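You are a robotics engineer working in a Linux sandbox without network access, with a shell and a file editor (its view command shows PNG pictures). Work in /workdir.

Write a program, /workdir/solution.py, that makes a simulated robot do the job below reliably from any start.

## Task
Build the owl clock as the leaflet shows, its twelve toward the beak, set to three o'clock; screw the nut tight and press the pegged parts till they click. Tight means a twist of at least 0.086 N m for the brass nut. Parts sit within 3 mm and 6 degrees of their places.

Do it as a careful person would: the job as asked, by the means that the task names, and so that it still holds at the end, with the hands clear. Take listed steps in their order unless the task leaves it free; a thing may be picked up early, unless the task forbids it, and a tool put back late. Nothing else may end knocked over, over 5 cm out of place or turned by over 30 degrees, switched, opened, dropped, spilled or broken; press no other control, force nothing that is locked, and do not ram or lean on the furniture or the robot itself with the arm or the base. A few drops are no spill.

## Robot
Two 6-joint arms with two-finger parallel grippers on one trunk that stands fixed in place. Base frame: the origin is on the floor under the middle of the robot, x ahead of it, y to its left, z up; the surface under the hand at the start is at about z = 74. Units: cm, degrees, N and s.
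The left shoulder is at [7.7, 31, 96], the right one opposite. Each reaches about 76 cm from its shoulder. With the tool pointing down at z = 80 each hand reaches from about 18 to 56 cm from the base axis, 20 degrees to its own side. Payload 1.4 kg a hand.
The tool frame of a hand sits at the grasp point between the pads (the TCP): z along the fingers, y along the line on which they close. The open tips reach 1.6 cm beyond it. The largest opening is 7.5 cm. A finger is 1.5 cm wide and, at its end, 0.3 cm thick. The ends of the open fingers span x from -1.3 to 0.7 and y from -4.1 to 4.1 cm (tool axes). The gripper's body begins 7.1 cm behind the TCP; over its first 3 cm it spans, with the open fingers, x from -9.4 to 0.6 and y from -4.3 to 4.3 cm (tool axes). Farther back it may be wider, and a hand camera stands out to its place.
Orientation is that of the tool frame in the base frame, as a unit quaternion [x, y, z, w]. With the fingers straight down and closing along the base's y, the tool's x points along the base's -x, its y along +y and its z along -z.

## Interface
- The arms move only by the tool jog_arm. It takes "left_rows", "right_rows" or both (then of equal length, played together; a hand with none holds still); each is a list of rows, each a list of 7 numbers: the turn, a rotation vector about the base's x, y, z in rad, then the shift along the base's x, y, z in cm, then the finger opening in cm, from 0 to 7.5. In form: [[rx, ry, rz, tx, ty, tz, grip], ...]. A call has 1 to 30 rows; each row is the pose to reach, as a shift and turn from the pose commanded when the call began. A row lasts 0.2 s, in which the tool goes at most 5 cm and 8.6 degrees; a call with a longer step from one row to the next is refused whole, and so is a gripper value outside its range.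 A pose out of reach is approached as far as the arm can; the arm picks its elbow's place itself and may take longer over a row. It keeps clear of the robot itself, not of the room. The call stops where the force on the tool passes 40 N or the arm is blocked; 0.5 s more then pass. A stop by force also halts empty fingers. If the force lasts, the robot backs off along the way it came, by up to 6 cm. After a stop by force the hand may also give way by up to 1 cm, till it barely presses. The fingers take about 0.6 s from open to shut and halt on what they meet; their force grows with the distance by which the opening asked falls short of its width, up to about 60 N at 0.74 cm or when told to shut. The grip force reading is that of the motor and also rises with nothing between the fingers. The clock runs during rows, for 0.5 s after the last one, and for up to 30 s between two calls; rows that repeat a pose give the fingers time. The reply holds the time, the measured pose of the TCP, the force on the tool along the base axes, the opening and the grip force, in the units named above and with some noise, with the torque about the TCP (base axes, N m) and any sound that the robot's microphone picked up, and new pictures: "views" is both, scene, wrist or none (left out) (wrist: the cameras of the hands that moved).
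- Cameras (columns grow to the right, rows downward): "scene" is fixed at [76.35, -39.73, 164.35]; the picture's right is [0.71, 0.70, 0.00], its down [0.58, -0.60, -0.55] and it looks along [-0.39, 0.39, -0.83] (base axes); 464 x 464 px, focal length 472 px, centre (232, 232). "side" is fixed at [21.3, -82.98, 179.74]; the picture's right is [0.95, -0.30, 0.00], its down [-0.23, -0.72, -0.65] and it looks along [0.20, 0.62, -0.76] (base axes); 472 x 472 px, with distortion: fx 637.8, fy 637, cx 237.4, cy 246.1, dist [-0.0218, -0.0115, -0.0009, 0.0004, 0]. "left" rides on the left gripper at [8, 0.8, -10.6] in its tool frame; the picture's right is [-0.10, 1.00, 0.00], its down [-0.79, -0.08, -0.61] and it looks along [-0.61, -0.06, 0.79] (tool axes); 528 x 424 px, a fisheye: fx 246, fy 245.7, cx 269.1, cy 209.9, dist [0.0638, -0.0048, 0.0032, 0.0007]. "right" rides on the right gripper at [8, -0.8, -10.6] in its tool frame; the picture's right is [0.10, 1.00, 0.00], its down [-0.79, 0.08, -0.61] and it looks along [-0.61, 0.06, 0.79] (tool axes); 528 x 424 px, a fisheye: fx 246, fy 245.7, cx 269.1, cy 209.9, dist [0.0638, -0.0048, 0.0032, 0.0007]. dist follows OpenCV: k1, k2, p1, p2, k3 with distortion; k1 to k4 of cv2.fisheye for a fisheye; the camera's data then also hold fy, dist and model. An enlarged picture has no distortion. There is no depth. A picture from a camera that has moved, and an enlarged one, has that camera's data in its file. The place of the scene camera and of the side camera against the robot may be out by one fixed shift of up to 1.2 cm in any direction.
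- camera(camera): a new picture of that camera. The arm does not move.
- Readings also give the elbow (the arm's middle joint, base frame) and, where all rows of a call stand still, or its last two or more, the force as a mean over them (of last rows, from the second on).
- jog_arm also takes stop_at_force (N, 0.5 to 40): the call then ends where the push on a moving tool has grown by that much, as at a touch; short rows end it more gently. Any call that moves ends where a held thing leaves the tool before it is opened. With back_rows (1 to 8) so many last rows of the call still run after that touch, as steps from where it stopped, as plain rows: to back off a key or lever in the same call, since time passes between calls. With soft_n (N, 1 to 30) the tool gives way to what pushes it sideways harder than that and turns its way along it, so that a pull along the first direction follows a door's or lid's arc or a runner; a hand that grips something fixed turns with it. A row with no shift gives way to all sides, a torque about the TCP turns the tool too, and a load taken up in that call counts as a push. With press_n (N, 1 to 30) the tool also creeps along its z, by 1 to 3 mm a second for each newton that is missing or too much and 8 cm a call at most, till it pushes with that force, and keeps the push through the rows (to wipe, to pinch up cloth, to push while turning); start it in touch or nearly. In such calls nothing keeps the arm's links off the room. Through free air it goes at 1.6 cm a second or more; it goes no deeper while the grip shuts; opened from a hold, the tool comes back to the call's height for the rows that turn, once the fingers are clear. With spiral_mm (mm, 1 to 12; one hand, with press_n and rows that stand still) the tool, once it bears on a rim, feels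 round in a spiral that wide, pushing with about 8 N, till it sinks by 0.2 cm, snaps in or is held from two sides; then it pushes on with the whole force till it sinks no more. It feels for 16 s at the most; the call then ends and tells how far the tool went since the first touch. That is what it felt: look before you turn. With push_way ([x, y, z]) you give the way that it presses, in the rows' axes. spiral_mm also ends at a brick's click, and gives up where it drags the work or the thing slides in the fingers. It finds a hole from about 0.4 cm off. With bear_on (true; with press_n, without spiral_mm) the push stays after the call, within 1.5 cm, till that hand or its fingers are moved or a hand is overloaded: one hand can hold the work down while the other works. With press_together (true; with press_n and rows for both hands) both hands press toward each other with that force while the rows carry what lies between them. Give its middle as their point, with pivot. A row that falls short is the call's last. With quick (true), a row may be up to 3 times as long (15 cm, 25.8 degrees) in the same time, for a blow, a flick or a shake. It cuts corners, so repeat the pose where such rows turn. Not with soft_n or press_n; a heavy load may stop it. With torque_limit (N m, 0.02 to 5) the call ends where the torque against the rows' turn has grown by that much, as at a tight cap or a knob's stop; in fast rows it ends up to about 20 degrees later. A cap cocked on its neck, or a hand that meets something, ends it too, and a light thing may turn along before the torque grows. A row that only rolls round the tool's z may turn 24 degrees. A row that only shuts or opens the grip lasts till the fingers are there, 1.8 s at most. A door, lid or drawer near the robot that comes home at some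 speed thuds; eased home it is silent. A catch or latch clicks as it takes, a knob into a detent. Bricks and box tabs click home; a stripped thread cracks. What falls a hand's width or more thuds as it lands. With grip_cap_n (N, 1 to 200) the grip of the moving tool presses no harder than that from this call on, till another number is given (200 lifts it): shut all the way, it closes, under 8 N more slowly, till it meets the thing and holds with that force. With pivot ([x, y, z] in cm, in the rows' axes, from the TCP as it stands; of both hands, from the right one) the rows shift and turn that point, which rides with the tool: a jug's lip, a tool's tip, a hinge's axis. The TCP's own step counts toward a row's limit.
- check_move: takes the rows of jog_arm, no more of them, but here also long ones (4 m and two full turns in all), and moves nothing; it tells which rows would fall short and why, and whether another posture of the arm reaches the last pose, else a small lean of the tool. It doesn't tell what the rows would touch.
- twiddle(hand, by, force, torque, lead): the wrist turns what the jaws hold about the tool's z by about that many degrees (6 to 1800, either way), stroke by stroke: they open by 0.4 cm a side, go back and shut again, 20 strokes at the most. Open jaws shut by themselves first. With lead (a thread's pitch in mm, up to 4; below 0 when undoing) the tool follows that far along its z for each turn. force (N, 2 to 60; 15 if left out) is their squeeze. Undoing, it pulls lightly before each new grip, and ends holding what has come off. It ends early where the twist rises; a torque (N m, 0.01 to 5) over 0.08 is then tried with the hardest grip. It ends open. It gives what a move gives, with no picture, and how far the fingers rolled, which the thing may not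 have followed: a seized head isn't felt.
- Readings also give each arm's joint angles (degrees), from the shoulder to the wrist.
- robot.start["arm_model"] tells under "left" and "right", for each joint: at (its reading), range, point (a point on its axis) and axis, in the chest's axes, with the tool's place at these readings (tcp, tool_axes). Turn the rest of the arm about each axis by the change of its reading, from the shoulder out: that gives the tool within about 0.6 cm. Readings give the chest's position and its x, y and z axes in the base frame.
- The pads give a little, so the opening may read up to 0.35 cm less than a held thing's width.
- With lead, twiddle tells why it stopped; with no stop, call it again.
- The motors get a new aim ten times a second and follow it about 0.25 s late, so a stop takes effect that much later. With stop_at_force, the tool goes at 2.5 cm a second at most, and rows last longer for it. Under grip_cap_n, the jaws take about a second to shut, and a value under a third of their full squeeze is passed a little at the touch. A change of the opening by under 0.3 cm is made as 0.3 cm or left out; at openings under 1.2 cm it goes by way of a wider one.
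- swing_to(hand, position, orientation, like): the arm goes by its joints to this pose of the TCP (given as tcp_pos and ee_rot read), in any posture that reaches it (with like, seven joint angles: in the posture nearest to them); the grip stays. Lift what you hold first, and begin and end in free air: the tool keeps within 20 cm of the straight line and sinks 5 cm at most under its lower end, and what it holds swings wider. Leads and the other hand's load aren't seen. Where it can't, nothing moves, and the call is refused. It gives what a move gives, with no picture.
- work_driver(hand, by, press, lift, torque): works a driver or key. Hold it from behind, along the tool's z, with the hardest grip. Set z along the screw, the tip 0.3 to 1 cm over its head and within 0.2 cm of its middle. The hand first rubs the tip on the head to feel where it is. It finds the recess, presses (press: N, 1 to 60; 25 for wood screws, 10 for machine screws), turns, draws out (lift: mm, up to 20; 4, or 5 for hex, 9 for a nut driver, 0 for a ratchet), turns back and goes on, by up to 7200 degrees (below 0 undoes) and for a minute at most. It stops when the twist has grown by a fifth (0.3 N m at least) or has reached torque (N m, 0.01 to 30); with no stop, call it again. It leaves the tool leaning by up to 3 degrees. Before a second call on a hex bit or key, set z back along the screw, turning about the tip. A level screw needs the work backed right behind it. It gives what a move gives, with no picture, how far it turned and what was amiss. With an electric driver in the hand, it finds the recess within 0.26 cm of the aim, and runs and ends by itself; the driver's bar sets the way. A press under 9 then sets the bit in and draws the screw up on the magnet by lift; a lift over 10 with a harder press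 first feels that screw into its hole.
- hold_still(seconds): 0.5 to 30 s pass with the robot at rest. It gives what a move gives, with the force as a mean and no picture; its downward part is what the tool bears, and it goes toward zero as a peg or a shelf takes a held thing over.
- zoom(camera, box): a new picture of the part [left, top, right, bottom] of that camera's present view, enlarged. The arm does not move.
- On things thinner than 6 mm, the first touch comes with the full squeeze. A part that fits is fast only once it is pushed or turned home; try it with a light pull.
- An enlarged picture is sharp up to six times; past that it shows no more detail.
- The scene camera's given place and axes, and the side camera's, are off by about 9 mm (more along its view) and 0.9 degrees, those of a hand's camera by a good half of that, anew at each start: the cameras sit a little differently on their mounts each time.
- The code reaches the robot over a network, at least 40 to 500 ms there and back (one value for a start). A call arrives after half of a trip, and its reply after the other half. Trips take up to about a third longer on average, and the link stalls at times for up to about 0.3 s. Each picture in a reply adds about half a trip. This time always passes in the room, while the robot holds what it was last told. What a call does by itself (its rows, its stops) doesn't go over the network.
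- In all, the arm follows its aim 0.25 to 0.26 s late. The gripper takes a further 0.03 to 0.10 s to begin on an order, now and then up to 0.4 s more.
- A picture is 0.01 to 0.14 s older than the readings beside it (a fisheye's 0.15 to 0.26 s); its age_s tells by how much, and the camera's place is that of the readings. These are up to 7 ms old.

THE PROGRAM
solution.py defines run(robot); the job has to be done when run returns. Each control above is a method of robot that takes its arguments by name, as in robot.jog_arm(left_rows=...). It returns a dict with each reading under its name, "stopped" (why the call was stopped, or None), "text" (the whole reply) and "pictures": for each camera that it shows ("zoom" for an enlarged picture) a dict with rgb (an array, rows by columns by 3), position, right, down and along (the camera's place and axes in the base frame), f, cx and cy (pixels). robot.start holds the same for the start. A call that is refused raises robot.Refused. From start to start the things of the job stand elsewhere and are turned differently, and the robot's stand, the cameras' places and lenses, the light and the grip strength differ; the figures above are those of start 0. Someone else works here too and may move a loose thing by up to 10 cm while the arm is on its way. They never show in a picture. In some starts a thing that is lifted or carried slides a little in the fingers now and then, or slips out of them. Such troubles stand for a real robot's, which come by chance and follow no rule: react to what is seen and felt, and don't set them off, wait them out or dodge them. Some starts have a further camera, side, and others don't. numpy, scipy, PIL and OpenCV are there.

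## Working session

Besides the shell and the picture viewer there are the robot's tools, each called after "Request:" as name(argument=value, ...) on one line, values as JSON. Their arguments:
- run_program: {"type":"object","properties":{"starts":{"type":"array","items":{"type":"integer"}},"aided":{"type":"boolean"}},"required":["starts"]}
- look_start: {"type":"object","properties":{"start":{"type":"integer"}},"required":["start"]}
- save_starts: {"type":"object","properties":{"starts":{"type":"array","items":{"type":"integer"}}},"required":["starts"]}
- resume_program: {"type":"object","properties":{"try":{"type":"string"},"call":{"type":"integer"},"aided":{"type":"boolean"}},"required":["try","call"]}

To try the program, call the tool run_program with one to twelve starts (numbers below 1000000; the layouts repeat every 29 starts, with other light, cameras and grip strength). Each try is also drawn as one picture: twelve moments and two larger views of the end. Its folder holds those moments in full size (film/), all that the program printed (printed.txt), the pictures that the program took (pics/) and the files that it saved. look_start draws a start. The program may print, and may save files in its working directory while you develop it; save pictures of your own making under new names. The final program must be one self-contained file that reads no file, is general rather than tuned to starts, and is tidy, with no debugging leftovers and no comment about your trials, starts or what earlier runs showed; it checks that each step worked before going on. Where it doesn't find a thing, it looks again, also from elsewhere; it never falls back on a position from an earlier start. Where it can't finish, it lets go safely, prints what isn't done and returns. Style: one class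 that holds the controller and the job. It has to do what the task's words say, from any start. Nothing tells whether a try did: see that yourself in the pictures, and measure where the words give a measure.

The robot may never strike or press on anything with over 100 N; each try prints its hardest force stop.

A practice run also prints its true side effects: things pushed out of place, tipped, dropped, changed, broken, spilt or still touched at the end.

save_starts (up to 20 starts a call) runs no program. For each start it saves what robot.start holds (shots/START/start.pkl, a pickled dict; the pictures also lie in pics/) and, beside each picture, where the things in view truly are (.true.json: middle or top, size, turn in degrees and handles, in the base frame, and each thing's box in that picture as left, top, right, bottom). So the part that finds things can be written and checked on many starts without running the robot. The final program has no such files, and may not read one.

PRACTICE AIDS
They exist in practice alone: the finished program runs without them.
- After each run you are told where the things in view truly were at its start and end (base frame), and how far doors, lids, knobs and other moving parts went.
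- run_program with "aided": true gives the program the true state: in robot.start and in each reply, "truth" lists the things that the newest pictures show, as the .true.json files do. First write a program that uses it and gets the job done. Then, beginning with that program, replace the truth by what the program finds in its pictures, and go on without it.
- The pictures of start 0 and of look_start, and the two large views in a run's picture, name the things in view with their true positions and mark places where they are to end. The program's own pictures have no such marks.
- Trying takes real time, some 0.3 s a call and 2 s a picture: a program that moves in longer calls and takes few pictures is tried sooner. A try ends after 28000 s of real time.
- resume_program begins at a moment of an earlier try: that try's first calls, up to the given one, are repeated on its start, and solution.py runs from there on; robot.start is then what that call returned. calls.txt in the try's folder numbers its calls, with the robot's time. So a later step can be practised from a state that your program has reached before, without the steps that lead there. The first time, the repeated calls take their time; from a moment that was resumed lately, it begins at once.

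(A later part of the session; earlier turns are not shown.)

```bash
cd /workdir && cat src/e_planning.py src/f_finding.py
```

```text
    # -------------------------------------------------------------- keeping clear

    def lying(self, without=None):
        return [thing for thing in self.things
                if thing is not without and all(thing is not arm.holds for arm in self.arms)]

    def relief(self, without=None, margin=.25):
        """A map of the heights of the lying things, each grown by the margin."""
        heights = np.full(MAP_SHAPE, TABLE, 'f4')
        solids = [(apply(self.place(thing), body.corners), body.opaque) for thing in self.lying(without)
                  if without is None or thing.on is not without for body in thing.model]
        for corners, filled in sorted(solids, key=lambda item: item[0][:, 2].max()):
            outline = cv2.convexHull(map_cells(corners).astype('i4')[:, ::-1].copy())
            cv2.drawContours(heights, [outline], 0, float(corners[:, 2].max()), cv2.FILLED if filled else 1)
        return grown(heights, margin)

    @staticmethod
    def clearance(heights, tools, points):
        """How far points, riding with one tool pose or many, stay above a map of heights."""
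        world = points @ np.swapaxes(tools[..., :3, :3], -1, -2) + tools[..., None, :3, 3]
        cells = map_cells(world)
        return (world[..., 2] - heights[cells[..., 0], cells[..., 1]]).min(-1)

    @staticmethod
    def hand_points(arm, *gaps):
        """Points on the fingers at these openings and on the camera, in the tool's frame."""
        camera = apply(arm.mount, stack(box(0, 0, 1.3), -2.6, -1.3, 0))
        return np.vstack([FINGER_POINTS * [1, side, 1] + [0, side * gap / 2, 0]
                          for gap in gaps for side in (-1, 1)] + [camera])

    def load_points(self, arm):
        """Points on the hand and on what it holds, in the tool's frame."""
        points = self.hand_points(arm, arm.gap, arm.grip)
        if arm.holds is None:
            return points
        return np.vstack([points] + [apply(arm.holds.in_hand, body.points[::4]) for body in arm.holds.model])

    def park(self, arm):
        self.travel(arm, upright(27, arm.shoulder[1] * 1.5, 94, np.sign(arm.shoulder[1]) * 35 * DEG), 88)

    def use(self, arm):
        """Gives this arm the table: the other one goes aside."""
        if self.working is not arm:
            self.park(self.working)
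            self.working = arm

    def route(self, arm, goal, height):
        """The joints' path that rises over what lies on the way, swings across and comes down to the goal."""
        start = self.tool(arm)
        q0, q1 = arm.q, self.joints_for(arm, goal)
        shares = np.linspace(0, 1, int(np.abs(q1 - q0).max() / (2 * DEG)) + 2)
        swing = np.array([forward(arm.shoulder, q0 + share * (q1 - q0)) for share in shares])
        swing[:, :3, 3] += np.c_[1 - shares, shares] @ np.array([start - swing[0], goal - swing[-1]])[:, :3, 3]
        heights = self.relief(margin=1.5)
        if np.linalg.norm((goal - start)[:2, 3]) > 6:
            heights = np.maximum(heights, TABLE + (2.9 if arm.holds else 6.4))
        above = self.clearance(heights, swing, self.load_points(arm))
        height = max(height, (swing[:, 2, 3] - above).max() + 1.3)
        swing[:, 2, 3] = np.interp(shares, (0, 1), (max(height, start[2, 3]), max(height, goal[2, 3])))
        first, last = (raised(T, max(0, height - T[2, 3])) for T in (start, goal))
        return [*self.line(arm, start, first), *self.joints_for(arm, swing[1:-1]), self.joints_for(arm, last),
                *self.line(arm, last, goal)]

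    def travel(self, arm, goal, height=0.):
        """Takes the hand to a goal. Where the arm falls short, it draws in and sets out anew."""
        self.use(arm)
        arm.approaches = 0
        for _ in range(3):
            self.anchor(arm)
            self.glide(arm, self.route(arm, goal, height))
            if not self.cut_short:
                return
            self.anchor(arm)
            self.glide(arm, [arm.q + np.array([0, -14, 12, 2, 0, 0]) * DEG])
        raise InterruptedError('the arm does not get to where it is needed')

    def shift(self, arm, goal, speed=3.5):
        """Goes straight to the goal."""
        self.glide(arm, self.line(arm, self.tool(arm), goal), speed)

    def rise(self, arm, height):
        self.shift(arm, raised(self.tool(arm), height))

    # -------------------------------------------------------------- fine moves

    def play_joints(self, arm, aims, pressing=False):
        aims = np.clip(aims, arm.limits[0] + 1.5 * DEG, arm.limits[1] - 1.5 * DEG)
        self.play(arm, [forward(arm.shoulder, q) for q in aims], pressing)

    def slopes(self, arm, q):
        """How fast the tool rises as each joint turns."""
        heights = np.array([self.tool(arm, q=q + change)[2, 3] for change in PROBES])
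        return (heights[1:] - heights[0]) / TINY

    def approach(self, arm, goal, height):
        """Backs off upward and comes to stand a height above a goal, by the shoulder alone short of it.

        Every joint arrives from its usual side, so that its friction and backlash are known.
        """
        if not arm.anchored:
            self.rise(arm, 1)
            self.anchor(arm)
        if np.linalg.norm(step_between(self.tool(arm), goal)[3:5]) > 3.5 * DEG:
            log('re-aim', step_between(self.tool(arm), goal) / UNITS)
            self.rise(arm, 1.5)
            self.shift(arm, raised(goal, height + 2))
        side = (WAYS < 0).astype(int), np.arange(6)
        q = self.joints_for(arm, goal, WAYS)
        q[1] += height / self.slopes(arm, q)[1]
        end = q + arm.friction[side]
        away = end - WAYS * (RUN_UP + 2 * FRICTION)
        rising = np.where([0, 1, 1, 0, 0, 0], away, backward(arm.shoulder, arm.aim)[0])
        arm.approaches += 1
        rest = end - WAYS * EASE
        self.play_joints(arm, [rising, away, away, *np.linspace(end - WAYS * RUN_UP, end, 6), end, rest, rest])
        if self.cut_short:
            raise InterruptedError('the arm has no room to work')
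        arm.pull = WAYS
        note('approach', (q - arm.q) / DEG, self.landing(arm, goal))
        learned = arm.friction[side] + np.clip(q - arm.q, -.8 * DEG, .8 * DEG) / min(8, .7 + arm.approaches)
        arm.friction[side] = np.clip(learned, WAYS * FRICTION - 1.3 * DEG, WAYS * FRICTION + 1.3 * DEG)

    def landing(self, arm, goal, load=np.eye(4)):
        """How far off the tool, or a load in it, will be when the shoulder alone has brought it down to a goal."""
        q = arm.q.copy()
        for _ in range(2):
            q[1] += (goal - self.tool(arm, q=q) @ load)[2, 3] / self.slopes(arm, q)[1]
        return (self.tool(arm, q=q) @ load - goal)[:2, 3]

    def dip(self, arm, depth):
        """Lowers the tool by the shoulder alone, while friction holds the other joints."""
        rest = backward(arm.shoulder, arm.aim)[0]
        end = rest.copy()
        end[1] = max(rest[1], arm.q[1] + arm.friction[0, 1]) - depth / self.slopes(arm, arm.q)[1]
        self.play_joints(arm, [*np.linspace(rest, end, 7)[1:], end])

    def come_down(self, arm, goal, height, wide=.2, deep=.33):
        """After an approach, lowers the tool to the goal; anew where it would land too wide or has sunk too deep."""
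        for attempt in range(9):
            if np.linalg.norm(self.landing(arm, goal)) < wide + .025 * attempt:
                for share in (.9, 1, 1):
                    depth = (self.tool(arm) - goal)[2, 3]
                    if depth > .07:
                        self.dip(arm, share * depth - max(0, depth - 2) / 5)
                note('down', (goal - self.tool(arm))[:3, 3])
                if (goal - self.tool(arm))[2, 3] < deep:
                    return
            self.approach(arm, goal, height)
        raise InterruptedError('the hand does not settle where it should')

    def strain(self, arm, force, q):
        """By how much each motor has to be set off from its joint to press straight down with a force."""
        return -force * self.slopes(arm, q) / 100 / STIFFNESS

    def push(self, arm, force):
        lead = np.where(WAYS > 0, *arm.friction) * [.4, 1, 1, 1, .4, .4]
        start, end = backward(arm.shoulder, arm.aim)[0], arm.q + lead + self.strain(arm, force, arm.q)
        self.play_joints(arm, [*np.linspace(start, end, 5)[1:], end], pressing=True)

    def relax(self, arm):
        """Takes the push off."""
        self.play_joints(arm, np.linspace(backward(arm.shoulder, arm.aim)[0], arm.q, 5)[1:], pressing=True)

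    # -------------------------------------------------------------- planning

    @staticmethod
    def openings(part, grasp):
        """The openings with which the fingers may come down round a part, the widest first."""
        spares = (6.5, 5., 3.5, 2., 1.1) if part.kind == 'movement' else (2., 1.1)
        return [min(7.5, grasp.width + spare) for spare in spares]

    def grasp_costs(self, arm, grasps, places, maps, spare):
        """For a part lying at each of the places, what each grasp costs; inf where it can't be done."""
        tools = places[..., None, :, :] @ np.array([grasp.tool for grasp in grasps])
        room = np.minimum(self.room(arm, tools), self.room(arm, raised(tools, 3)) + .1)
        costs = np.where(room > 0, 4 * (1 - np.minimum(room, 1)) ** 2, np.inf)
        for index, grasp in enumerate(grasps):
            points = self.hand_points(arm, grasp.width, min(7.5, grasp.width + spare))
            for heights, penalty in zip(maps, (np.inf, 1.5)):
                open_ = np.isfinite(costs[..., index])
                if open_.any():
                    blocked = self.clearance(heights, tools[..., index, :, :][open_], points) < .05
                    costs[..., index][open_] += np.where(blocked, penalty, 0)
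        return costs

    @staticmethod
    def fitting_costs(grasps):
        return np.array([grasp.cost + ((grasp.lean / DEG - 5) / 10) ** 2 for grasp in grasps])

    def goal_of(self, job):
        """Where a step's part belongs. The parts on the shaft are centred on the movement."""
        goal = self.place(self.board) @ job.place
        if job.top > 6:
            goal[:2, 3] = self.place(self.named('movement')[0])[:2, 3]
        return goal

    def named(self, kind):
        return [thing for thing in self.things if thing.kind == kind]

    def placing_costs(self, arm, job, part):
        """What each grasp costs at a step's place, and the turn that a round part should have there."""
        grasps = GRASPS[job.kind]
        maps = [self.relief(part, margin) for margin in (.2, .5)]
        costs = self.grasp_costs(arm, grasps, self.goal_of(job)[None], maps, .9)[0]
        costs += self.fitting_costs(grasps)
        if job.kind == 'nut':
            strokes = self.plan_strokes(self.goal_of(job))
            costs += [abs(wrap(self.heading(self.goal_of(job) @ grasp.tool) - strokes.start + .3))
                      if strokes.arm is arm and strokes.lean == grasp.lean else np.inf for grasp in grasps]
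        turns = np.zeros(len(grasps))
        if job.kind in ROUND:
            best = costs.reshape(-1, len(LEANS)).argmin(0) * len(LEANS) + np.arange(len(LEANS))
            best = np.resize(best, len(grasps))
            turns = np.array([grasps[b].heading - grasp.heading for b, grasp in zip(best, grasps)])
            costs = costs[best]
        return costs, turns

    def free_spots(self, part, yaws):
        """Poses on the free table, between the things, where the part could be laid down."""
        outlines = [apply(self.place(thing), body.corners)[:, :2] for thing in self.things for body in thing.model]
        self.known_table = cv2.convexHull(np.vstack(outlines + [self.known_table]).astype('f4'))[:, 0]
        spots = np.array([flat(x, y, TABLE, yaw) for x in np.arange(24, 56, 2.) for y in np.arange(-34, 56, 2.)
                          if cv2.pointPolygonTest(self.known_table, (x, y), True) > 3 for yaw in yaws])
        points = np.vstack([body.points[::3] for body in part.model] + [np.zeros((1, 3))]) * [1, 1, 0]
        return spots[self.clearance(self.relief(part, 1.6), spots, points) > -.01]

    def plan(self, job, part):
        """The cheapest next move for a part: to its place, or to a spot where it can be taken anew."""
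        grasps, here = GRASPS[job.kind], self.place(part)
        maps = [self.relief(part, margin) for margin in (.3, .9)]
        plans, picks, ends = [], [], []
        for arm in self.arms:
            picking = self.grasp_costs(arm, grasps, here[None], maps, 1.1)[0]
            picking += [1.5 * sum(hand is arm and tried is grasp for hand, tried in job.tried) for grasp in grasps]
            placing, turns = self.placing_costs(arm, job, part)
            best = (picking + placing).argmin()
            plans.append(Record(cost=picking[best] + placing[best], arm=arm, part=part, grasp=grasps[best],
                                turn=turns[best], spot=None))
            picking += [grasp.cost / 3 + (grasp.lean / DEG / 35) ** 2 + 2 * (grasp.lean > 48 * DEG) for grasp in grasps]
            picks += [(picking[k], arm, grasps[k]) for k in picking.argsort()[:5] if np.isfinite(picking[k])]
            ends += [(placing[k], arm, grasps[k]) for k in placing.argsort()[:24] if np.isfinite(placing[k])]
        least = min((end[0] for end in ends), default=np.inf) + REGRASP_COST
        if picks and min(plan.cost for plan in plans) > least:
            spots = self.free_spots(part, [0] if part.kind in ROUND else np.arange(0, 360, 20) * DEG)
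            onward = np.min([cost + self.grasp_costs(arm, [grasp], spots, maps, 1.1)[:, 0]
                             for cost, arm, grasp in ends], axis=0)
            onward += np.linalg.norm(spots[:, :2, 3] - here[:2, 3], axis=1) / 60
            order = onward.argsort()[:400]
            for cost, arm, grasp in picks:
                yaws = np.arange(0, 360, 30) * DEG if job.kind in ROUND else np.zeros(1)
                turned = spots[order, None] @ spin(2, yaws)
                total = cost + onward[order, None] + self.grasp_costs(arm, [grasp], turned, maps, 1.1)[..., 0]
                best = np.unravel_index(total.argmin(), total.shape)
                plans.append(Record(cost=total[best] + REGRASP_COST, arm=arm, part=part, grasp=grasp,
                                    turn=0., spot=turned[best]))
        return min(plans, key=lambda plan: plan.cost)

    def plan_drag(self, part):
        """The arm, the touch behind a part or else on its top, and the nearer spot to which the way is free."""
        here, heights, plans = self.place(part), self.relief(part, .7), []
        points = np.vstack([body.points for body in part.model])
        for arm, turn in itertools.product(self.arms, np.arange(-60, 61, 15) * DEG):
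            outward = bearing(arm.shoulder, here[:3, 3]) + turn
            along = flat(*middle_of(part.model), 0, outward - yaw_of(here))
            ahead, aside, up = apply(inverse(along), points).T
            edge = ahead[np.abs(aside) < 1].max()
            touches = [Record(width=1., cost=cost + abs(side) / 20, tool=along @ tool_on_part(
                           Record(x=x, y=0, heading=side * DEG, low=z, high=z), lean))
                       for x, z, cost in ((edge + .8, .1, 0), (edge - .5, up.max(), 15), (0, up.max(), 20))
                       for side in (-50, -25, 0, 25, 50) for lean in LEANS]
            for length in range(3, 16, 2):
                spots = np.array([pose(-way * flat(yaw=outward)[:3, 0]) @ here for way in np.linspace(0, length, 16)])
                if self.clearance(heights, spots[2:], points[::3] * [1, 1, 0]).min() < -.01:
                    break
                costs = self.grasp_costs(arm, touches, spots[[0, -1]], [heights], 0).sum(0)
                costs += [touch.cost - length * np.cos(turn) for touch in touches]
                plans.append(Record(cost=costs.min(), arm=arm, touch=touches[costs.argmin()], spot=spots[-1]))
        plans = [plan for plan in plans if np.isfinite(plan.cost)]
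        if not plans:
            raise RuntimeError(f'the {part.kind} is out of reach')
        return min(plans, key=lambda plan: plan.cost)

    def working_costs(self, places):
        """For the board at each of the places, how hard its pegs are to reach."""
        return sum(np.min([self.grasp_costs(arm, GRASPS[job.kind], places @ job.place, [], 0)
                           + self.fitting_costs(GRASPS[job.kind]) for arm in self.arms], axis=(0, 2)).clip(0, 99)
                   for job in self.steps if job.kind != 'face' and job.part is None)

    def plan_board_shift(self):
        """The arm, grasp and spot for a small shift of the board that brings far pegs within reach, or None."""
        here, grasps, heights = self.place(self.board), GRASPS['board'], self.relief(self.board, .8)
        present = self.working_costs(here[None])[0]
        log('working cost', present)
        if present < 70:
            return None
        middle = flat(*middle_of(self.board.model))
        outline = np.vstack([body.points[::3] for body in self.board.model[:4]]) * [1, 1, 0]
        ways = np.array([[here @ middle @ flat(share * x, share * y, 0, share * turn * DEG) @ inverse(middle)
                          for share in (.4, .7, 1)] for x, y in np.vstack([circle(4, 12), circle(2, 6), [0, 0]])
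                         for turn in range(-24, 25, 8)])
        spots = ways[self.clearance(heights, ways, outline).min(1) > -.01, -1]
        if not len(spots):
            return None
        costs = np.array([self.grasp_costs(arm, grasps, spots, [heights], 1.1)
                          + self.grasp_costs(arm, grasps, here[None], [heights], 1.1) for arm in self.arms])
        costs += self.fitting_costs(grasps) / 3 + self.working_costs(spots)[:, None]
        arm, spot, grasp = np.unravel_index(costs.argmin(), costs.shape)
        log('after shift', costs.min(), six(inverse(here @ middle) @ spots[spot] @ middle), grasps[grasp].lean / DEG)
        return Record(arm=self.arms[arm], grasp=grasps[grasp], spot=spots[spot]) if costs.min() < present else None

    # -------------------------------------------------------------- finding the things

    def viewpoint(self, arm, target, back, height, turn=0., lean=8 * DEG):
        """The pose at a height that stands back from a target, or as near to that as the arm gets."""
        away, heading = target[:2] - arm.shoulder[:2], bearing(arm.shoulder, target) + turn
        for distance in np.arange(max(np.linalg.norm(away) - back, 25), 24, -1.):
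            T = upright(*(arm.shoulder[:2] + distance * unit(away)), height, heading, lean)
            if self.room(arm, T) > .3:
                break
        return T

    @staticmethod
    def overviews(arm):
        """Poses from which the arm's half of the table shows: its middle, near, far and far middle part."""
        side = np.sign(arm.shoulder[1])
        views = (33, 10, 99, 20, 22), (27, 32, 99, 0, 20), (47, 32, 97, 0, 28), (46, 12, 96, 20, 26)
        return [upright(x, 10 + side * y, z, -side * yaw * DEG, lean * DEG) for x, y, z, yaw, lean in views]

    def go_to_view(self, arm, view, height=0.):
        """Takes the hand to a pose from which to look, or as far toward it as the arm gets."""
        with going_on():
            self.travel(arm, view, height)

    def look_at(self, arm, thing, span=0.):
        """Measures a thing in an enlarged picture. A wide search also checks the movement's tab."""
        picture = self.snap(arm, self.bounds(thing, 1 + span))
        fit = self.measure(arm, picture, thing, span)
        if fit and thing.kind == 'movement' and span > 1.5:
            self.mind_tab(arm, picture, thing)
        return fit

    def look_at_board(self, arm):
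        """Measures the board from where the hand is, also where it has been moved."""
        picture = self.snap(arm)
        fit = self.board and self.measure(arm, picture, self.board)
        if fit and fit.score > .62:
            return fit
        found = find_board(top_view(picture, self.camera(arm), self.hand_screens(arm)))
        if found is None:
            return fit
        if self.board is None:
            self.board = self.add_thing('board', found)
            self.loosen(self.board, 4)
        log('  board sought', fit and fit.score, six(inverse(self.place(self.board)) @ found))
        return self.measure(arm, picture, self.board, 1.4, found) or fit

    def seek_board(self, arm):
        """Looks for the board from higher and higher up."""
        views = [self.viewpoint(arm, self.place(self.board)[:3, 3], 6, 91, 0, 16 * DEG)] if self.board else []
        for view in views + self.overviews(arm):
            self.go_to_view(arm, view)
            if self.look_at_board(arm):
                return
        raise RuntimeError('the owl board is not to be seen')

    def calibrate_arm(self, arm):
        """Learns the arm's errors by looking at the board in postures like those of the work."""
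        for back, z, turn, lean in ((4, 90, 0, 12), (2, 85, -50, 0), (2, 85, 50, 0), (4, 86, 0, 28),
                                    (4, 84, 95, 0), (4, 84, -95, 0), (8, 81, 10, 8)):
            middle = apply(self.place(self.board), [0, 4, 0])
            self.go_to_view(arm, self.viewpoint(arm, middle, back, z, turn * DEG, lean * DEG))
            if not self.look_at_board(arm):
                self.seek_board(arm)

    def missing(self, kind):
        return sum(job.kind == kind for job in self.steps) > len(self.named(kind))

    def forget(self, part):
        self.things = [thing for thing in self.things if thing is not part]
        for job in self.steps:
            if job.part is part:
                job.part = None

    def scan(self, arm, near=None, radius=16):
        """Looks over the table from where the hand is and takes in the parts that are missing.

        Within a radius of the place near, a part may also lie on or against other things.
        """
        picture = self.snap(arm)
        self.measure(arm, picture, self.board, 1.)
        back, eye = inverse(self.camera(arm)), self.camera(arm)[:3, 3]
        known = [(thing.model[4 * (thing is self.board):], back @ self.place(thing), 0) for thing in self.lying()]
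        blobs = find_blobs(top_view(picture, self.camera(arm), self.hand_screens(arm) + known))
        for blob in sorted(blobs, key=lambda blob: (not blob.free, np.linalg.norm(blob.middle - eye))):
            stray = near is not None and np.linalg.norm((blob.middle - near)[:2]) < radius
            if not stray:
                blob.kinds = [kind for kind in blob.kinds if blob.free and .55 < blob.area / LOOKS[kind][1] < 1.7]
            if np.linalg.norm(blob.middle - eye) < 56 and any(map(self.missing, blob.kinds)):
                self.identify(arm, blob, stray)

    def identify(self, arm, blob, stray):
        """Takes an enlarged picture of a blob and adds the part whose model fits it best."""
        def spot_at(z):
            return blob.middle + (camera[:3, 3] - blob.middle) * (z - TABLE) / (camera[2, 3] - blob.middle[2])

        picture = self.snap(arm, blob.middle + stack(circle(np.sqrt(blob.area) * .7 + 2 + 2 * stray), 0))
        camera, screens = self.camera(arm), self.hand_screens(arm)
        local = apply(inverse(self.place(self.board)), spot_at(TABLE + 1.2))
        outside = min((plate.planes @ [*local[:2], .6, 1]).max() for plate in self.board.model[:4])
        on = self.board if outside < 0 else None
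        rests = [(TABLE + 1.2 * bool(on), True)]
        if stray:
            rests += [(rests[0][0] + rise, False) for rise in (.5, 1.6)]
        fits = []
        for kind, (z, level) in itertools.product(blob.kinds, rests):
            model = MODELS[kind]
            guess = inverse(camera) @ flat(*(spot_at(z)[:2] - middle_of(model)), z)
            turns = [0.] if kind in ROUND else np.arange(0, 360, 8) * DEG
            start = search_plane(picture, model, guess, 1.4 + stray, turns, screens)
            spread = np.r_[.5, .5, (.2, .01, .01) if level else (.5, .15, .15), 1e-3 if kind in ROUND else .15]
            fit = fit_edges(picture, model, start, np.diag(spread ** 2), screens, None, NEAR if level else FAR)
            fits.append((fit.score + .12 * level, fit.score, kind, z, level, camera @ fit.pose))
        _, score, kind, z, level, found = max(fits, key=lambda fit: fit[0])
        log('blob', blob.middle[:2], round(blob.area, 1), stray, kind, round(float(score), 2), level, six(found))
        if (score > .6 and self.missing(kind)
                and all(np.linalg.norm((self.place(other) - found)[:2, 3]) > 2.3 for other in self.named(kind))):
            part = self.add_thing(kind, flat(*found[:2, 3], z if level else found[2, 3], yaw_of(found)), on)
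            if not level:
                self.tilt(part, found)
            if not self.measure(arm, picture, part, .4):
                self.forget(part)
            elif kind == 'movement':
                self.mind_tab(arm, picture, part)

    def survey(self):
        """Calibrates each arm and camera, and finds the board and the parts."""
        for arm in self.arms[::-1]:
            views = self.overviews(arm)
            self.go_to_view(arm, views[0], 90)
            self.calibrate_camera(arm)
            if not self.look_at_board(arm):
                self.seek_board(arm)
            self.calibrate_arm(arm)
            for view in views[1:3]:
                self.go_to_view(arm, view)
                self.scan(arm)
        for kind in LOOKS:
            self.seek(kind)

    def seek(self, kind, near=None):
        """Looks for the missing parts of a kind: round the place near if given, then everywhere."""
        views = []
        if near is not None:
            views = [(self.working, self.viewpoint(self.working, near, back, z, turn * DEG, lean * DEG))
                     for back, z, turn, lean in ((6, 92, 0, 12), (14, 94, 25, 24), (0, 90, -30, 16))]
        for arm in sorted(self.arms, key=lambda arm: arm is not self.working):
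            views += [(arm, view) for view in self.overviews(arm)[::-1]]
        looks = [(arm, view, near, 16) for arm, view in views]
        looks += [(arm, flat(2, 5, -4) @ view @ spin(2, 15 * DEG), self.place(self.board)[:3, 3], 60)
                  for arm, view in views[:-9:-1]]
        for arm, view, middle, radius in looks:
            if not self.missing(kind):
                return
            arm.grip = 7.5
            self.go_to_view(arm, view)
            self.scan(arm, middle, radius)
        if self.missing(kind):
            raise RuntimeError(f'no {kind} is to be seen')
```

```bash
cd /workdir && cat src/g_handling.py
```

```text
    # -------------------------------------------------------------- taking and laying down

    def lose(self, part, reason):
        if part is not self.board:
            self.lost_at = self.place(part)[:3, 3]
            self.forget(part)
        raise InterruptedError(f'the {part.kind} {reason}')

    def reach_for(self, arm, part, tool, height):
        """Brings the tool down from a height to a pose that is given in a part's frame, correcting by sight."""
        planned = self.place(part)
        self.travel(arm, raised(planned @ tool, 5))
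        if part.on or part is self.board:
            self.look_at_board(arm)
        if not self.look_at(arm, part, 1.8):
            self.lose(part, 'is not where it was')
        change = step_between(planned, self.place(part))
        if np.linalg.norm(change[:2]) > 1.2 or abs(change[5]) > 12 * DEG:
            raise InterruptedError(f'the {part.kind} lies a little elsewhere')
        self.approach(arm, self.place(part) @ tool, height)
        if not (self.look_at(arm, part) or self.look_at(arm, part, 1.)):
            self.lose(part, 'has gone from under the hand')
        self.come_down(arm, self.place(part) @ tool, height)

    def hold(self, arm, part):
        part.taken = part.in_hand = inverse(self.tool(arm)) @ self.place(part)
        part.width, part.slid, arm.holds = arm.gap, False, part

    def take(self, arm, part, grasp):
        """Shuts the fingers on a part with a grasp."""
        goal, heights = self.place(part) @ grasp.tool, self.relief(part, .5)
        *wide, narrow = self.openings(part, grasp)
        free = (gap for gap in wide if self.clearance(heights, goal, self.hand_points(arm, gap)) > .05)
        arm.grip = next(free, narrow)
        self.reach_for(arm, part, grasp.tool, grasp.high - grasp.low + .6)
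        log('gripping at', six(inverse(self.place(part) @ grasp.tool) @ self.tool(arm)))
        opening = arm.grip
        self.set_grip(arm, 0, grip_cap_n=CARRY_GRIP)
        self.loosen(part, .3)
        log('gap', arm.gap, grasp.width)
        if not -.5 < arm.gap - grasp.width < .3:
            self.set_grip(arm, opening)
            raise InterruptedError(f'the fingers have missed the {part.kind}')
        self.look_at(arm, part, .6)
        self.hold(arm, part)

    def look_at_held(self, arm, picture=None):
        if not self.measure_held(arm, picture):
            raise InterruptedError(f'the {arm.holds.kind} has slid in the fingers')

    def pick(self, arm, part, grasp):
        self.take(arm, part, grasp)
        self.rise(arm, 1.8)
        self.look_at_held(arm)
        log('lifted', six(grasp.tool @ part.taken), six(grasp.tool @ part.in_hand), SCORES[-1:])

    def let_go(self, arm, on=None, spare=1.):
        part = arm.holds
        place = self.place(part)
        arm.holds = None
        self.put(part, place, on, .3)
        self.set_grip(arm, arm.gap + spare)

    def lay_down(self, arm, spot):
        part = arm.holds
        self.travel(arm, raised(spot @ inverse(part.in_hand), 2.5))
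        self.measure_held(arm)
        self.approach(arm, spot @ inverse(part.in_hand), .8)
        self.dip(arm, self.place(part)[2, 3] - TABLE + .2)
        self.let_go(arm)
        part.z = TABLE
        self.rise(arm, 3)
        if not self.look_at(arm, part, 1.2):
            self.lose(part, 'is not where it was laid down')

    def put_aside(self, arm):
        """Lays the held part on the nearest free spot that the hand reaches."""
        part = arm.holds
        grasp = Record(tool=inverse(part.in_hand), width=part.width)
        spots = self.free_spots(part, np.arange(0, 360, 20) * DEG)
        maps = [self.relief(part, margin) for margin in (.3, .9)]
        costs = self.grasp_costs(arm, [grasp], spots, maps, 1.1)[:, 0]
        costs += np.linalg.norm((spots - self.place(part))[:, :2, 3], axis=1) / 15
        self.lay_down(arm, spots[costs.argmin()])

    def drag(self, part):
        """Draws a part that no grasp reaches along the table with the fingertips."""
        plan = self.plan_drag(part)
        arm, touch = plan.arm, plan.touch
        arm.grip = touch.width
        self.reach_for(arm, part, touch.tool, 1.6)
        self.push(arm, 4)
        path = self.line(arm, self.tool(arm), plan.spot @ touch.tool)
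        self.glide(arm, [q + self.strain(arm, 4, q) for q in path], speed=1.)
        log('dragged', arm.hand, touch.cost, six(self.place(part)), six(self.tool(arm) @ inverse(touch.tool)), force(self, arm))
        self.put(part, self.tool(arm) @ inverse(touch.tool))
        part.z = TABLE
        self.relax(arm)
        self.rise(arm, 4)
        if not self.look_at(arm, part, 1.8):
            self.lose(part, 'has not kept up with the fingertips')

    def shift_board(self):
        """Where pegs lie out of reach, takes the board by its frame and slides it a little."""
        plan = self.plan_board_shift()
        if plan is None:
            return
        arm, tool = plan.arm, plan.grasp.tool
        self.take(arm, self.board, plan.grasp)
        try:
            self.shift(arm, plan.spot @ tool, 1.)
            lag = step_between(self.place(self.board), plan.spot)
            self.shift(arm, nudge(plan.spot, lag * [1, 1, 0, 0, 0, 1]) @ tool, 1.)
            log('board shifted', lag / UNITS, step_between(self.place(self.board), plan.spot) / UNITS)
            self.relax(arm)
        finally:
            self.let_go(arm)
            self.board.z = TABLE
        self.seek_board(arm)

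    def empty_hand(self):
        """After a setback, gets rid of what the working hand holds, or takes note that it is gone."""
        arm = self.working
        part = arm.holds
        if part is None:
            return
        if any(part is job.part for job in self.steps):
            self.let_go(arm, self.board)
            self.rise(arm, 3)
        elif arm.gap < part.width - .35:
            self.lost_at, arm.holds = self.place(part)[:3, 3], None
            self.forget(part)
        else:
            self.put_aside(arm)

    # -------------------------------------------------------------- fitting a part

    def shaft_marks(self):
        """The things that show where the shaft is: the movement, and the hands that sit on it."""
        return [thing for kind in ('movement', *POINTERS) for thing in self.named(kind) if thing.done]

    def look_at_work(self, arm, job):
        """Measures the board, the held part and, if it is to go on the shaft, what shows of that."""
        part, before = arm.holds, self.goal_of(job)
        if not self.look_at_board(arm):
            self.rise(arm, 3)
            self.seek_board(arm)
            return False
        goal = self.goal_of(job)
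        picture = self.snap(arm, np.vstack([self.bounds(part, 1), apply(goal, stack(circle(2.5), 0))]))
        self.look_at_held(arm, picture)
        for thing in self.shaft_marks() if job.top > 6 else [self.board]:
            self.measure(arm, picture, thing)
            note('mark', thing.kind, SCORES[-1], FITS[0].step / UNITS, self.state[thing.slots], (self.goal_of(job) - goal)[:3, 3])
        tips = apply(inverse(part.in_hand), self.hand_points(arm, arm.gap))[:, 2].min()
        if tips < -.03 or part.slid and job.kind in POINTERS + ('cap',):
            raise InterruptedError(f'the {job.kind} has slid in the fingers')
        note('look', SCORES[-3:], six(inverse(part.taken) @ part.in_hand))
        return np.linalg.norm((goal - before)[:2, 3]) < 1

    def mouth(self, job, turn):
        """The part's pose where it just meets its peg or shaft."""
        return raised(self.goal_of(job) @ flat(yaw=turn), job.top - job.place[2, 3])

    def depth(self, arm, job):
        """How far the held part has passed the top of its peg or shaft."""
        return (self.mouth(job, 0) - self.place(arm.holds))[2, 3]

    def tool_for(self, arm, place):
        """The tool's pose with the held part at a place, tilted a little if the arm would be too stretched."""
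        outward = flat(*place[:3, 3], bearing(arm.shoulder, place[:3, 3]))
        tools = outward @ spin(1, np.linspace(0, -3, 13) * DEG) @ inverse(outward) @ place @ inverse(arm.holds.in_hand)
        return next((tool for tool in tools if self.solve(arm, tool)[1] > 1.2), tools[-1])

    def come_over_peg(self, arm, job, turn):
        """Carries the held part to 2 cm above its peg."""
        for _ in range(4):
            tool = self.tool_for(arm, self.mouth(job, turn))
            if min(self.room(arm, raised(tool, height)) for height in (job.place[2, 3] - job.top, 2)) < -.04:
                break
            self.travel(arm, raised(tool, 2))
            if self.look_at_work(arm, job):
                return
        raise InterruptedError(f'the {job.kind} cannot be put in as it is held')

    def thread_on(self, arm, job, turn):
        """Lowers the held part over its peg or shaft. Each miss tells where the peg is not."""
        def catches(offsets):
            distances = np.linalg.norm(OFFSETS - offsets[..., None, :], axis=-1)
            return 1 / (1 + (distances / job.slack) ** 6)

        self.come_over_peg(arm, job, turn)
        along = flat(yaw=self.heading(self.tool(arm)))[:2, :2]
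        belief = (1 + (((OFFSETS @ along + [.02, 0]) / [.08, .045]) ** 2).sum(1) / 4) ** -3
        for _ in range(9):
            chances = catches(OFFSETS) @ belief
            for count in range(12):
                aim = flat(*OFFSETS[chances.argmax()]) @ self.mouth(job, turn)
                self.approach(arm, self.tool_for(arm, aim), HOVER)
                if count == 0 and not self.look_at_work(arm, job):
                    self.come_over_peg(arm, job, turn)
                    continue
                landing = self.landing(arm, self.mouth(job, turn), arm.holds.in_hand)
                if catches(landing) @ belief > chances.max() * (.85 - .05 * count):
                    break
            else:
                raise InterruptedError('the hand does not settle over the peg')
            self.dip(arm, .7 - self.depth(arm, job))
            if self.depth(arm, job) < job.sunk + .08 and not self.clicked:
                self.push(arm, 4)
            log('dip', job.kind, _, count, landing @ along, 0, self.depth(arm, job))
            if self.depth(arm, job) > job.sunk or self.clicked:
                return
            belief = belief * (1 - .85 * catches(landing))
        raise InterruptedError(f'the {job.kind} does not find its peg')

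    def slide_down(self, arm, job):
        """Slides a part that is on its peg down till it is near its seat or held up."""
        for attempt in range(2 if job.clicks else 6):
            left = (self.goal_of(job) - self.place(arm.holds))[:3, 3]
            if self.clicked or -left[2] < job.stop:
                break
            beyond = min(.5, .3 * attempt + (-.05 if job.kind == 'face' else .3))
            self.shift(arm, pose(left - [0, 0, beyond]) @ self.tool(arm), speed=.4)
            log('slid', (self.goal_of(job) - self.place(arm.holds))[:3, 3])

    def is_on_peg(self, arm, job):
        """Whether a part that has not clicked, and may have slid in the fingers, sits well down on its peg."""
        self.measure_held(arm)
        self.look_at_board(arm)
        aside = np.linalg.norm((self.place(arm.holds) - self.goal_of(job))[:2, 3])
        least = job.sunk if job.clicks else job.top - job.place[2, 3] - job.stop - .45
        log('on peg?', job.kind, SCORES[-1], aside, self.depth(arm, job), least)
        return aside < .7 and self.depth(arm, job) > least

    def press_home(self, arm, forces):
        """Presses harder and harder till it clicks."""
        for newtons in forces:
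            if self.clicked:
                break
            self.push(arm, newtons)
            log('push', newtons, force(self, arm), self.tool(arm)[2, 3])
            if self.cut_short:
                break
        self.relax(arm)

    def press_from_above(self, job):
        """Presses a part that sits on its peg with the fingertips.

        They come down on an arc that leads toward the shoulder, so they straddle the shaft across that way.
        """
        part, (top, gap) = job.part, TOPS[job.kind]
        here, touches = self.place(part), touch_table(0, 0, top, gap)
        on_shaft = job.kind in POINTERS + ('movement',)
        maps = [self.relief(part, margin) for margin in (.1, .4)] if job.top < 6 else []
        costs = [self.grasp_costs(arm, touches, here[None], maps, 0)[0]
                 + [(touch.lean / DEG / 12) ** 2
                    + 6 * on_shaft * abs(np.sin(yaw_of(here) + touch.heading - bearing(arm.shoulder, here[:3, 3])))
                    for touch in touches] for arm in self.arms]
        index, best = np.unravel_index(np.argmin(costs), np.shape(costs))
        arm, tool = self.arms[index], touches[best].tool
        height = max(.6, (SHAFT_TOP if on_shaft else job.top) + .4 - part.z - top)
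        arm.grip = gap
        self.travel(arm, raised(here @ tool, height + 2.4))
        if not self.look_at_board(arm):
            self.seek_board(arm)
            self.travel(arm, raised(self.place(part) @ tool, height + 2.4))
        self.approach(arm, self.place(part) @ tool, height)
        self.come_down(arm, self.place(part) @ tool, height, .1)
        self.press_home(arm, (6, 12, 17, 22, 26, 30, 34) if job.clicks else (4, 8))
        self.rise(arm, height + 2.4)

    def check_seat(self, arm, job):
        """Looks at a part on its peg. Returns how high above its seat it sits and how far it is turned."""
        part = job.part
        if not self.look_at_board(arm):
            self.seek_board(arm)
        picture = self.snap(arm, self.bounds(part, 1.5))
        if job.top > 6:
            self.measure(arm, picture, self.named('movement')[0])
        goal = self.goal_of(job)
        seat = flat(*goal[:2, 3], self.place(part)[2, 3], yaw_of(self.place(part)))
        spread = np.diag([.035, .035, .3, .01, .01, 1e-3 if part.kind in ROUND else .1]) ** 2
        guess, screens = inverse(self.camera(arm)) @ seat, self.screens(arm, part)
        turns = [0.] if part.kind in ROUND else np.arange(-8, 9) * 4 * DEG
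        model = [body for body in part.model if body.lines != 'hole' or part.kind == 'nut']
        starts = (guess, inverse(self.camera(arm)) @ flat(*goal[:3, 3], yaw_of(seat)),
                  search_plane(picture, model, guess, .5, turns, screens))
        fit = max((fit_edges(picture, model, guess, spread, screens, start, FAR) for start in starts),
                  key=lambda fit: fit.score)
        log('seat', job.kind, fit.score, fit.step / UNITS, part.z - job.place[2, 3], rel(self, job.kind))
        telling = fit.good[fit.edges.body == TWELVE_MARK].sum() if part.kind == 'face' else fit.count
        if fit.score < .5 or telling < 14 or np.linalg.norm(fit.step[:2]) > .25:
            return None
        found = nudge(seat, fit.step)
        self.put(part, flat(*found[:3, 3], yaw_of(found)), self.board, .05)
        turn = 0. if part.kind in ROUND else wrap(yaw_of(found) - yaw_of(goal))
        return Record(height=(found - goal)[2, 3], turn=turn)

    # -------------------------------------------------------------- the nut

    @staticmethod
    def heading(tool):
        return np.arctan2(-tool[0, 1], tool[1, 1])

    def plan_strokes(self, place):
        """The arm, the lean and the two headings between which the nut can be turned farthest."""
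        plans = []
        for arm, lean in itertools.product(self.arms, LEANS):
            outward = bearing(arm.shoulder, place[:3, 3])
            headings = outward + np.arange(110, -111, -5) * DEG
            tool = tool_on_part(Record(x=0, y=0, heading=0, low=NUT_HOLD, high=.7), lean)
            tools = pose(place[:3, 3]) @ spin(2, headings) @ tool
            free = np.minimum(self.room(arm, tools), self.room(arm, raised(tools, 2.5))) > .2
            runs = [[heading for _, heading in run]
                    for fits, run in itertools.groupby(zip(free, headings), lambda pair: pair[0]) if fits]
            longest = max(runs, key=len, default=[outward])
            plans.append(Record(arm=arm, lean=lean, tool=tool, outward=outward, start=longest[0], end=longest[-1]))
        return max(plans, key=lambda plan: plan.start - plan.end - 3 * plan.lean)

    def turn_to(self, strokes, heading):
        """The angle by which the hand has to turn to a heading within the strokes' range."""
        return heading - strokes.outward - wrap(self.heading(self.tool(strokes.arm)) - strokes.outward)

    def swing_round(self, arm, tool, centre, angle):
        """The joints' path that turns a tool pose by an angle about the vertical through a centre."""
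        return [self.joints_for(arm, pose(centre) @ flat(yaw=turn) @ pose(-centre) @ tool)
                for turn in np.linspace(0, angle, int(abs(angle) / (6 * DEG)) + 2)]

    def turn_held(self, arm, angle, force, speed):
        """Turns the held part about its own axis while pressing it down. Returns how far it went."""
        before = self.tool(arm)
        path = self.swing_round(arm, before, self.place(arm.holds)[:3, 3], angle)
        self.glide(arm, [q + self.strain(arm, force, q) for q in path], speed)
        return wrap(self.heading(self.tool(arm)) - self.heading(before) - angle / 2) + angle / 2

    def retake_nut(self, job, strokes, heading, grip):
        """Turns the open hand to a heading above the nut, looks at it and takes it anew."""
        def goal():
            return flat(*self.goal_of(job)[:2, 3], self.place(nut)[2, 3], heading) @ strokes.tool

        arm, nut = strokes.arm, job.part
        above, arm.grip = raised(self.tool(arm), 1.8), 4.4
        if np.linalg.norm((goal() - above)[:2, 3]) > 2:
            self.travel(arm, raised(goal(), 3))
        else:
            self.glide(arm, self.swing_round(arm, above, self.place(nut)[:3, 3], self.turn_to(strokes, heading)))
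        self.approach(arm, goal(), 1.2)
        expected = nut.z
        if not self.check_seat(arm, job):
            self.find_on_seat(job) or self.lose(nut, 'is not on the shaft')
            raise InterruptedError('the nut did not show from the hand')
        nut.z = max(job.place[2, 3], expected + .4 * (nut.z - expected))
        if np.linalg.norm(self.landing(arm, goal())) > 1.:
            raise InterruptedError('the nut is no longer under the hand')
        self.come_down(arm, goal(), 1.2, deep=nut.z + NUT_HOLD - job.place[2, 3] - .13)
        log('retake', nut.z, six(inverse(goal()) @ self.tool(arm)), rel(self, 'face'))
        self.set_grip(arm, 0, grip_cap_n=grip)
        self.put(nut, flat(*self.goal_of(job)[:2, 3], self.place(nut)[2, 3]), self.board, .05)
        self.hold(arm, nut)

    def stroke(self, job, strokes):
        """Turns the nut through one stroke, near its seat in short turns. Returns whether it is tight.

        The twist that is read includes the joints' friction, so it is set against that of earlier turns.
        """
        arm, nut, seat = strokes.arm, job.part, job.place[2, 3]
        height, firm = min(self.place(nut)[2, 3] - TABLE - seat, NUT_RUN), 0
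        for _ in range(30):
            left = self.turn_to(strokes, strokes.end)
            if firm == 2 or left > -5 * DEG:
                break
            far = (height - .07) / NUT_PITCH * 2 * np.pi
            angle = max(left, -5 * DEG if firm else min(-far, -15 * DEG))
            turned = self.turn_held(arm, angle, force=3 if height > .45 else 1, speed=3 if far > 1 else 1)
            height += turned / (2 * np.pi) * NUT_PITCH
            self.twists.append(self.reply[arm.hand + '_ft_torque'][2])
            firm = firm + 1 if height < .15 and self.twists[-1] > np.percentile(self.twists, 40) + NUT_TWIST else 0
            log('turned', round(height, 3), angle / DEG, self.twists[-1], firm, rel(self, 'nut'))
        self.relax(arm)
        self.let_go(arm, self.board, 2.)
        nut.z = seat + max(0, height)
        return firm == 2

    def slacken_nut(self, job, strokes):
        self.retake_nut(job, strokes, strokes.end, FIRM_GRIP)
        self.turn_held(strokes.arm, min(110 * DEG, strokes.start - strokes.end), 0, 1)
        self.relax(strokes.arm)
        self.let_go(strokes.arm, self.board, 2.)
        self.rise(strokes.arm, 3)

    def screw_nut(self, job):
        """Screws the nut down stroke by stroke, and sees to it that the face under it stays true.

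        The fingers slip on the nut before the thread takes harm.
        """
        strokes = self.plan_strokes(self.goal_of(job))
        face = next(step for step in self.steps if step.kind == 'face')
        arm, grip, seat = strokes.arm, NUT_GRIP, job.place[2, 3]
        for _ in range(int(20 * np.pi / (strokes.start - strokes.end + .1)) + 8):
            if arm.holds is None:
                self.retake_nut(job, strokes, strokes.start, grip)
            tight = self.stroke(job, strokes)
            if job.part.z <= seat:
                grip = min(grip + 5, FIRM_GRIP)
            if job.part.z > seat + .15:
                continue
            self.rise(arm, 3)
            found = self.find_on_seat(face)
            if found and abs(found.turn) > (4.5 if tight else 2.5) * DEG:
                if tight:
                    self.slacken_nut(job, strokes)
                self.true_up(face)
            elif tight:
                return
        raise RuntimeError('the nut does not get tight')
```

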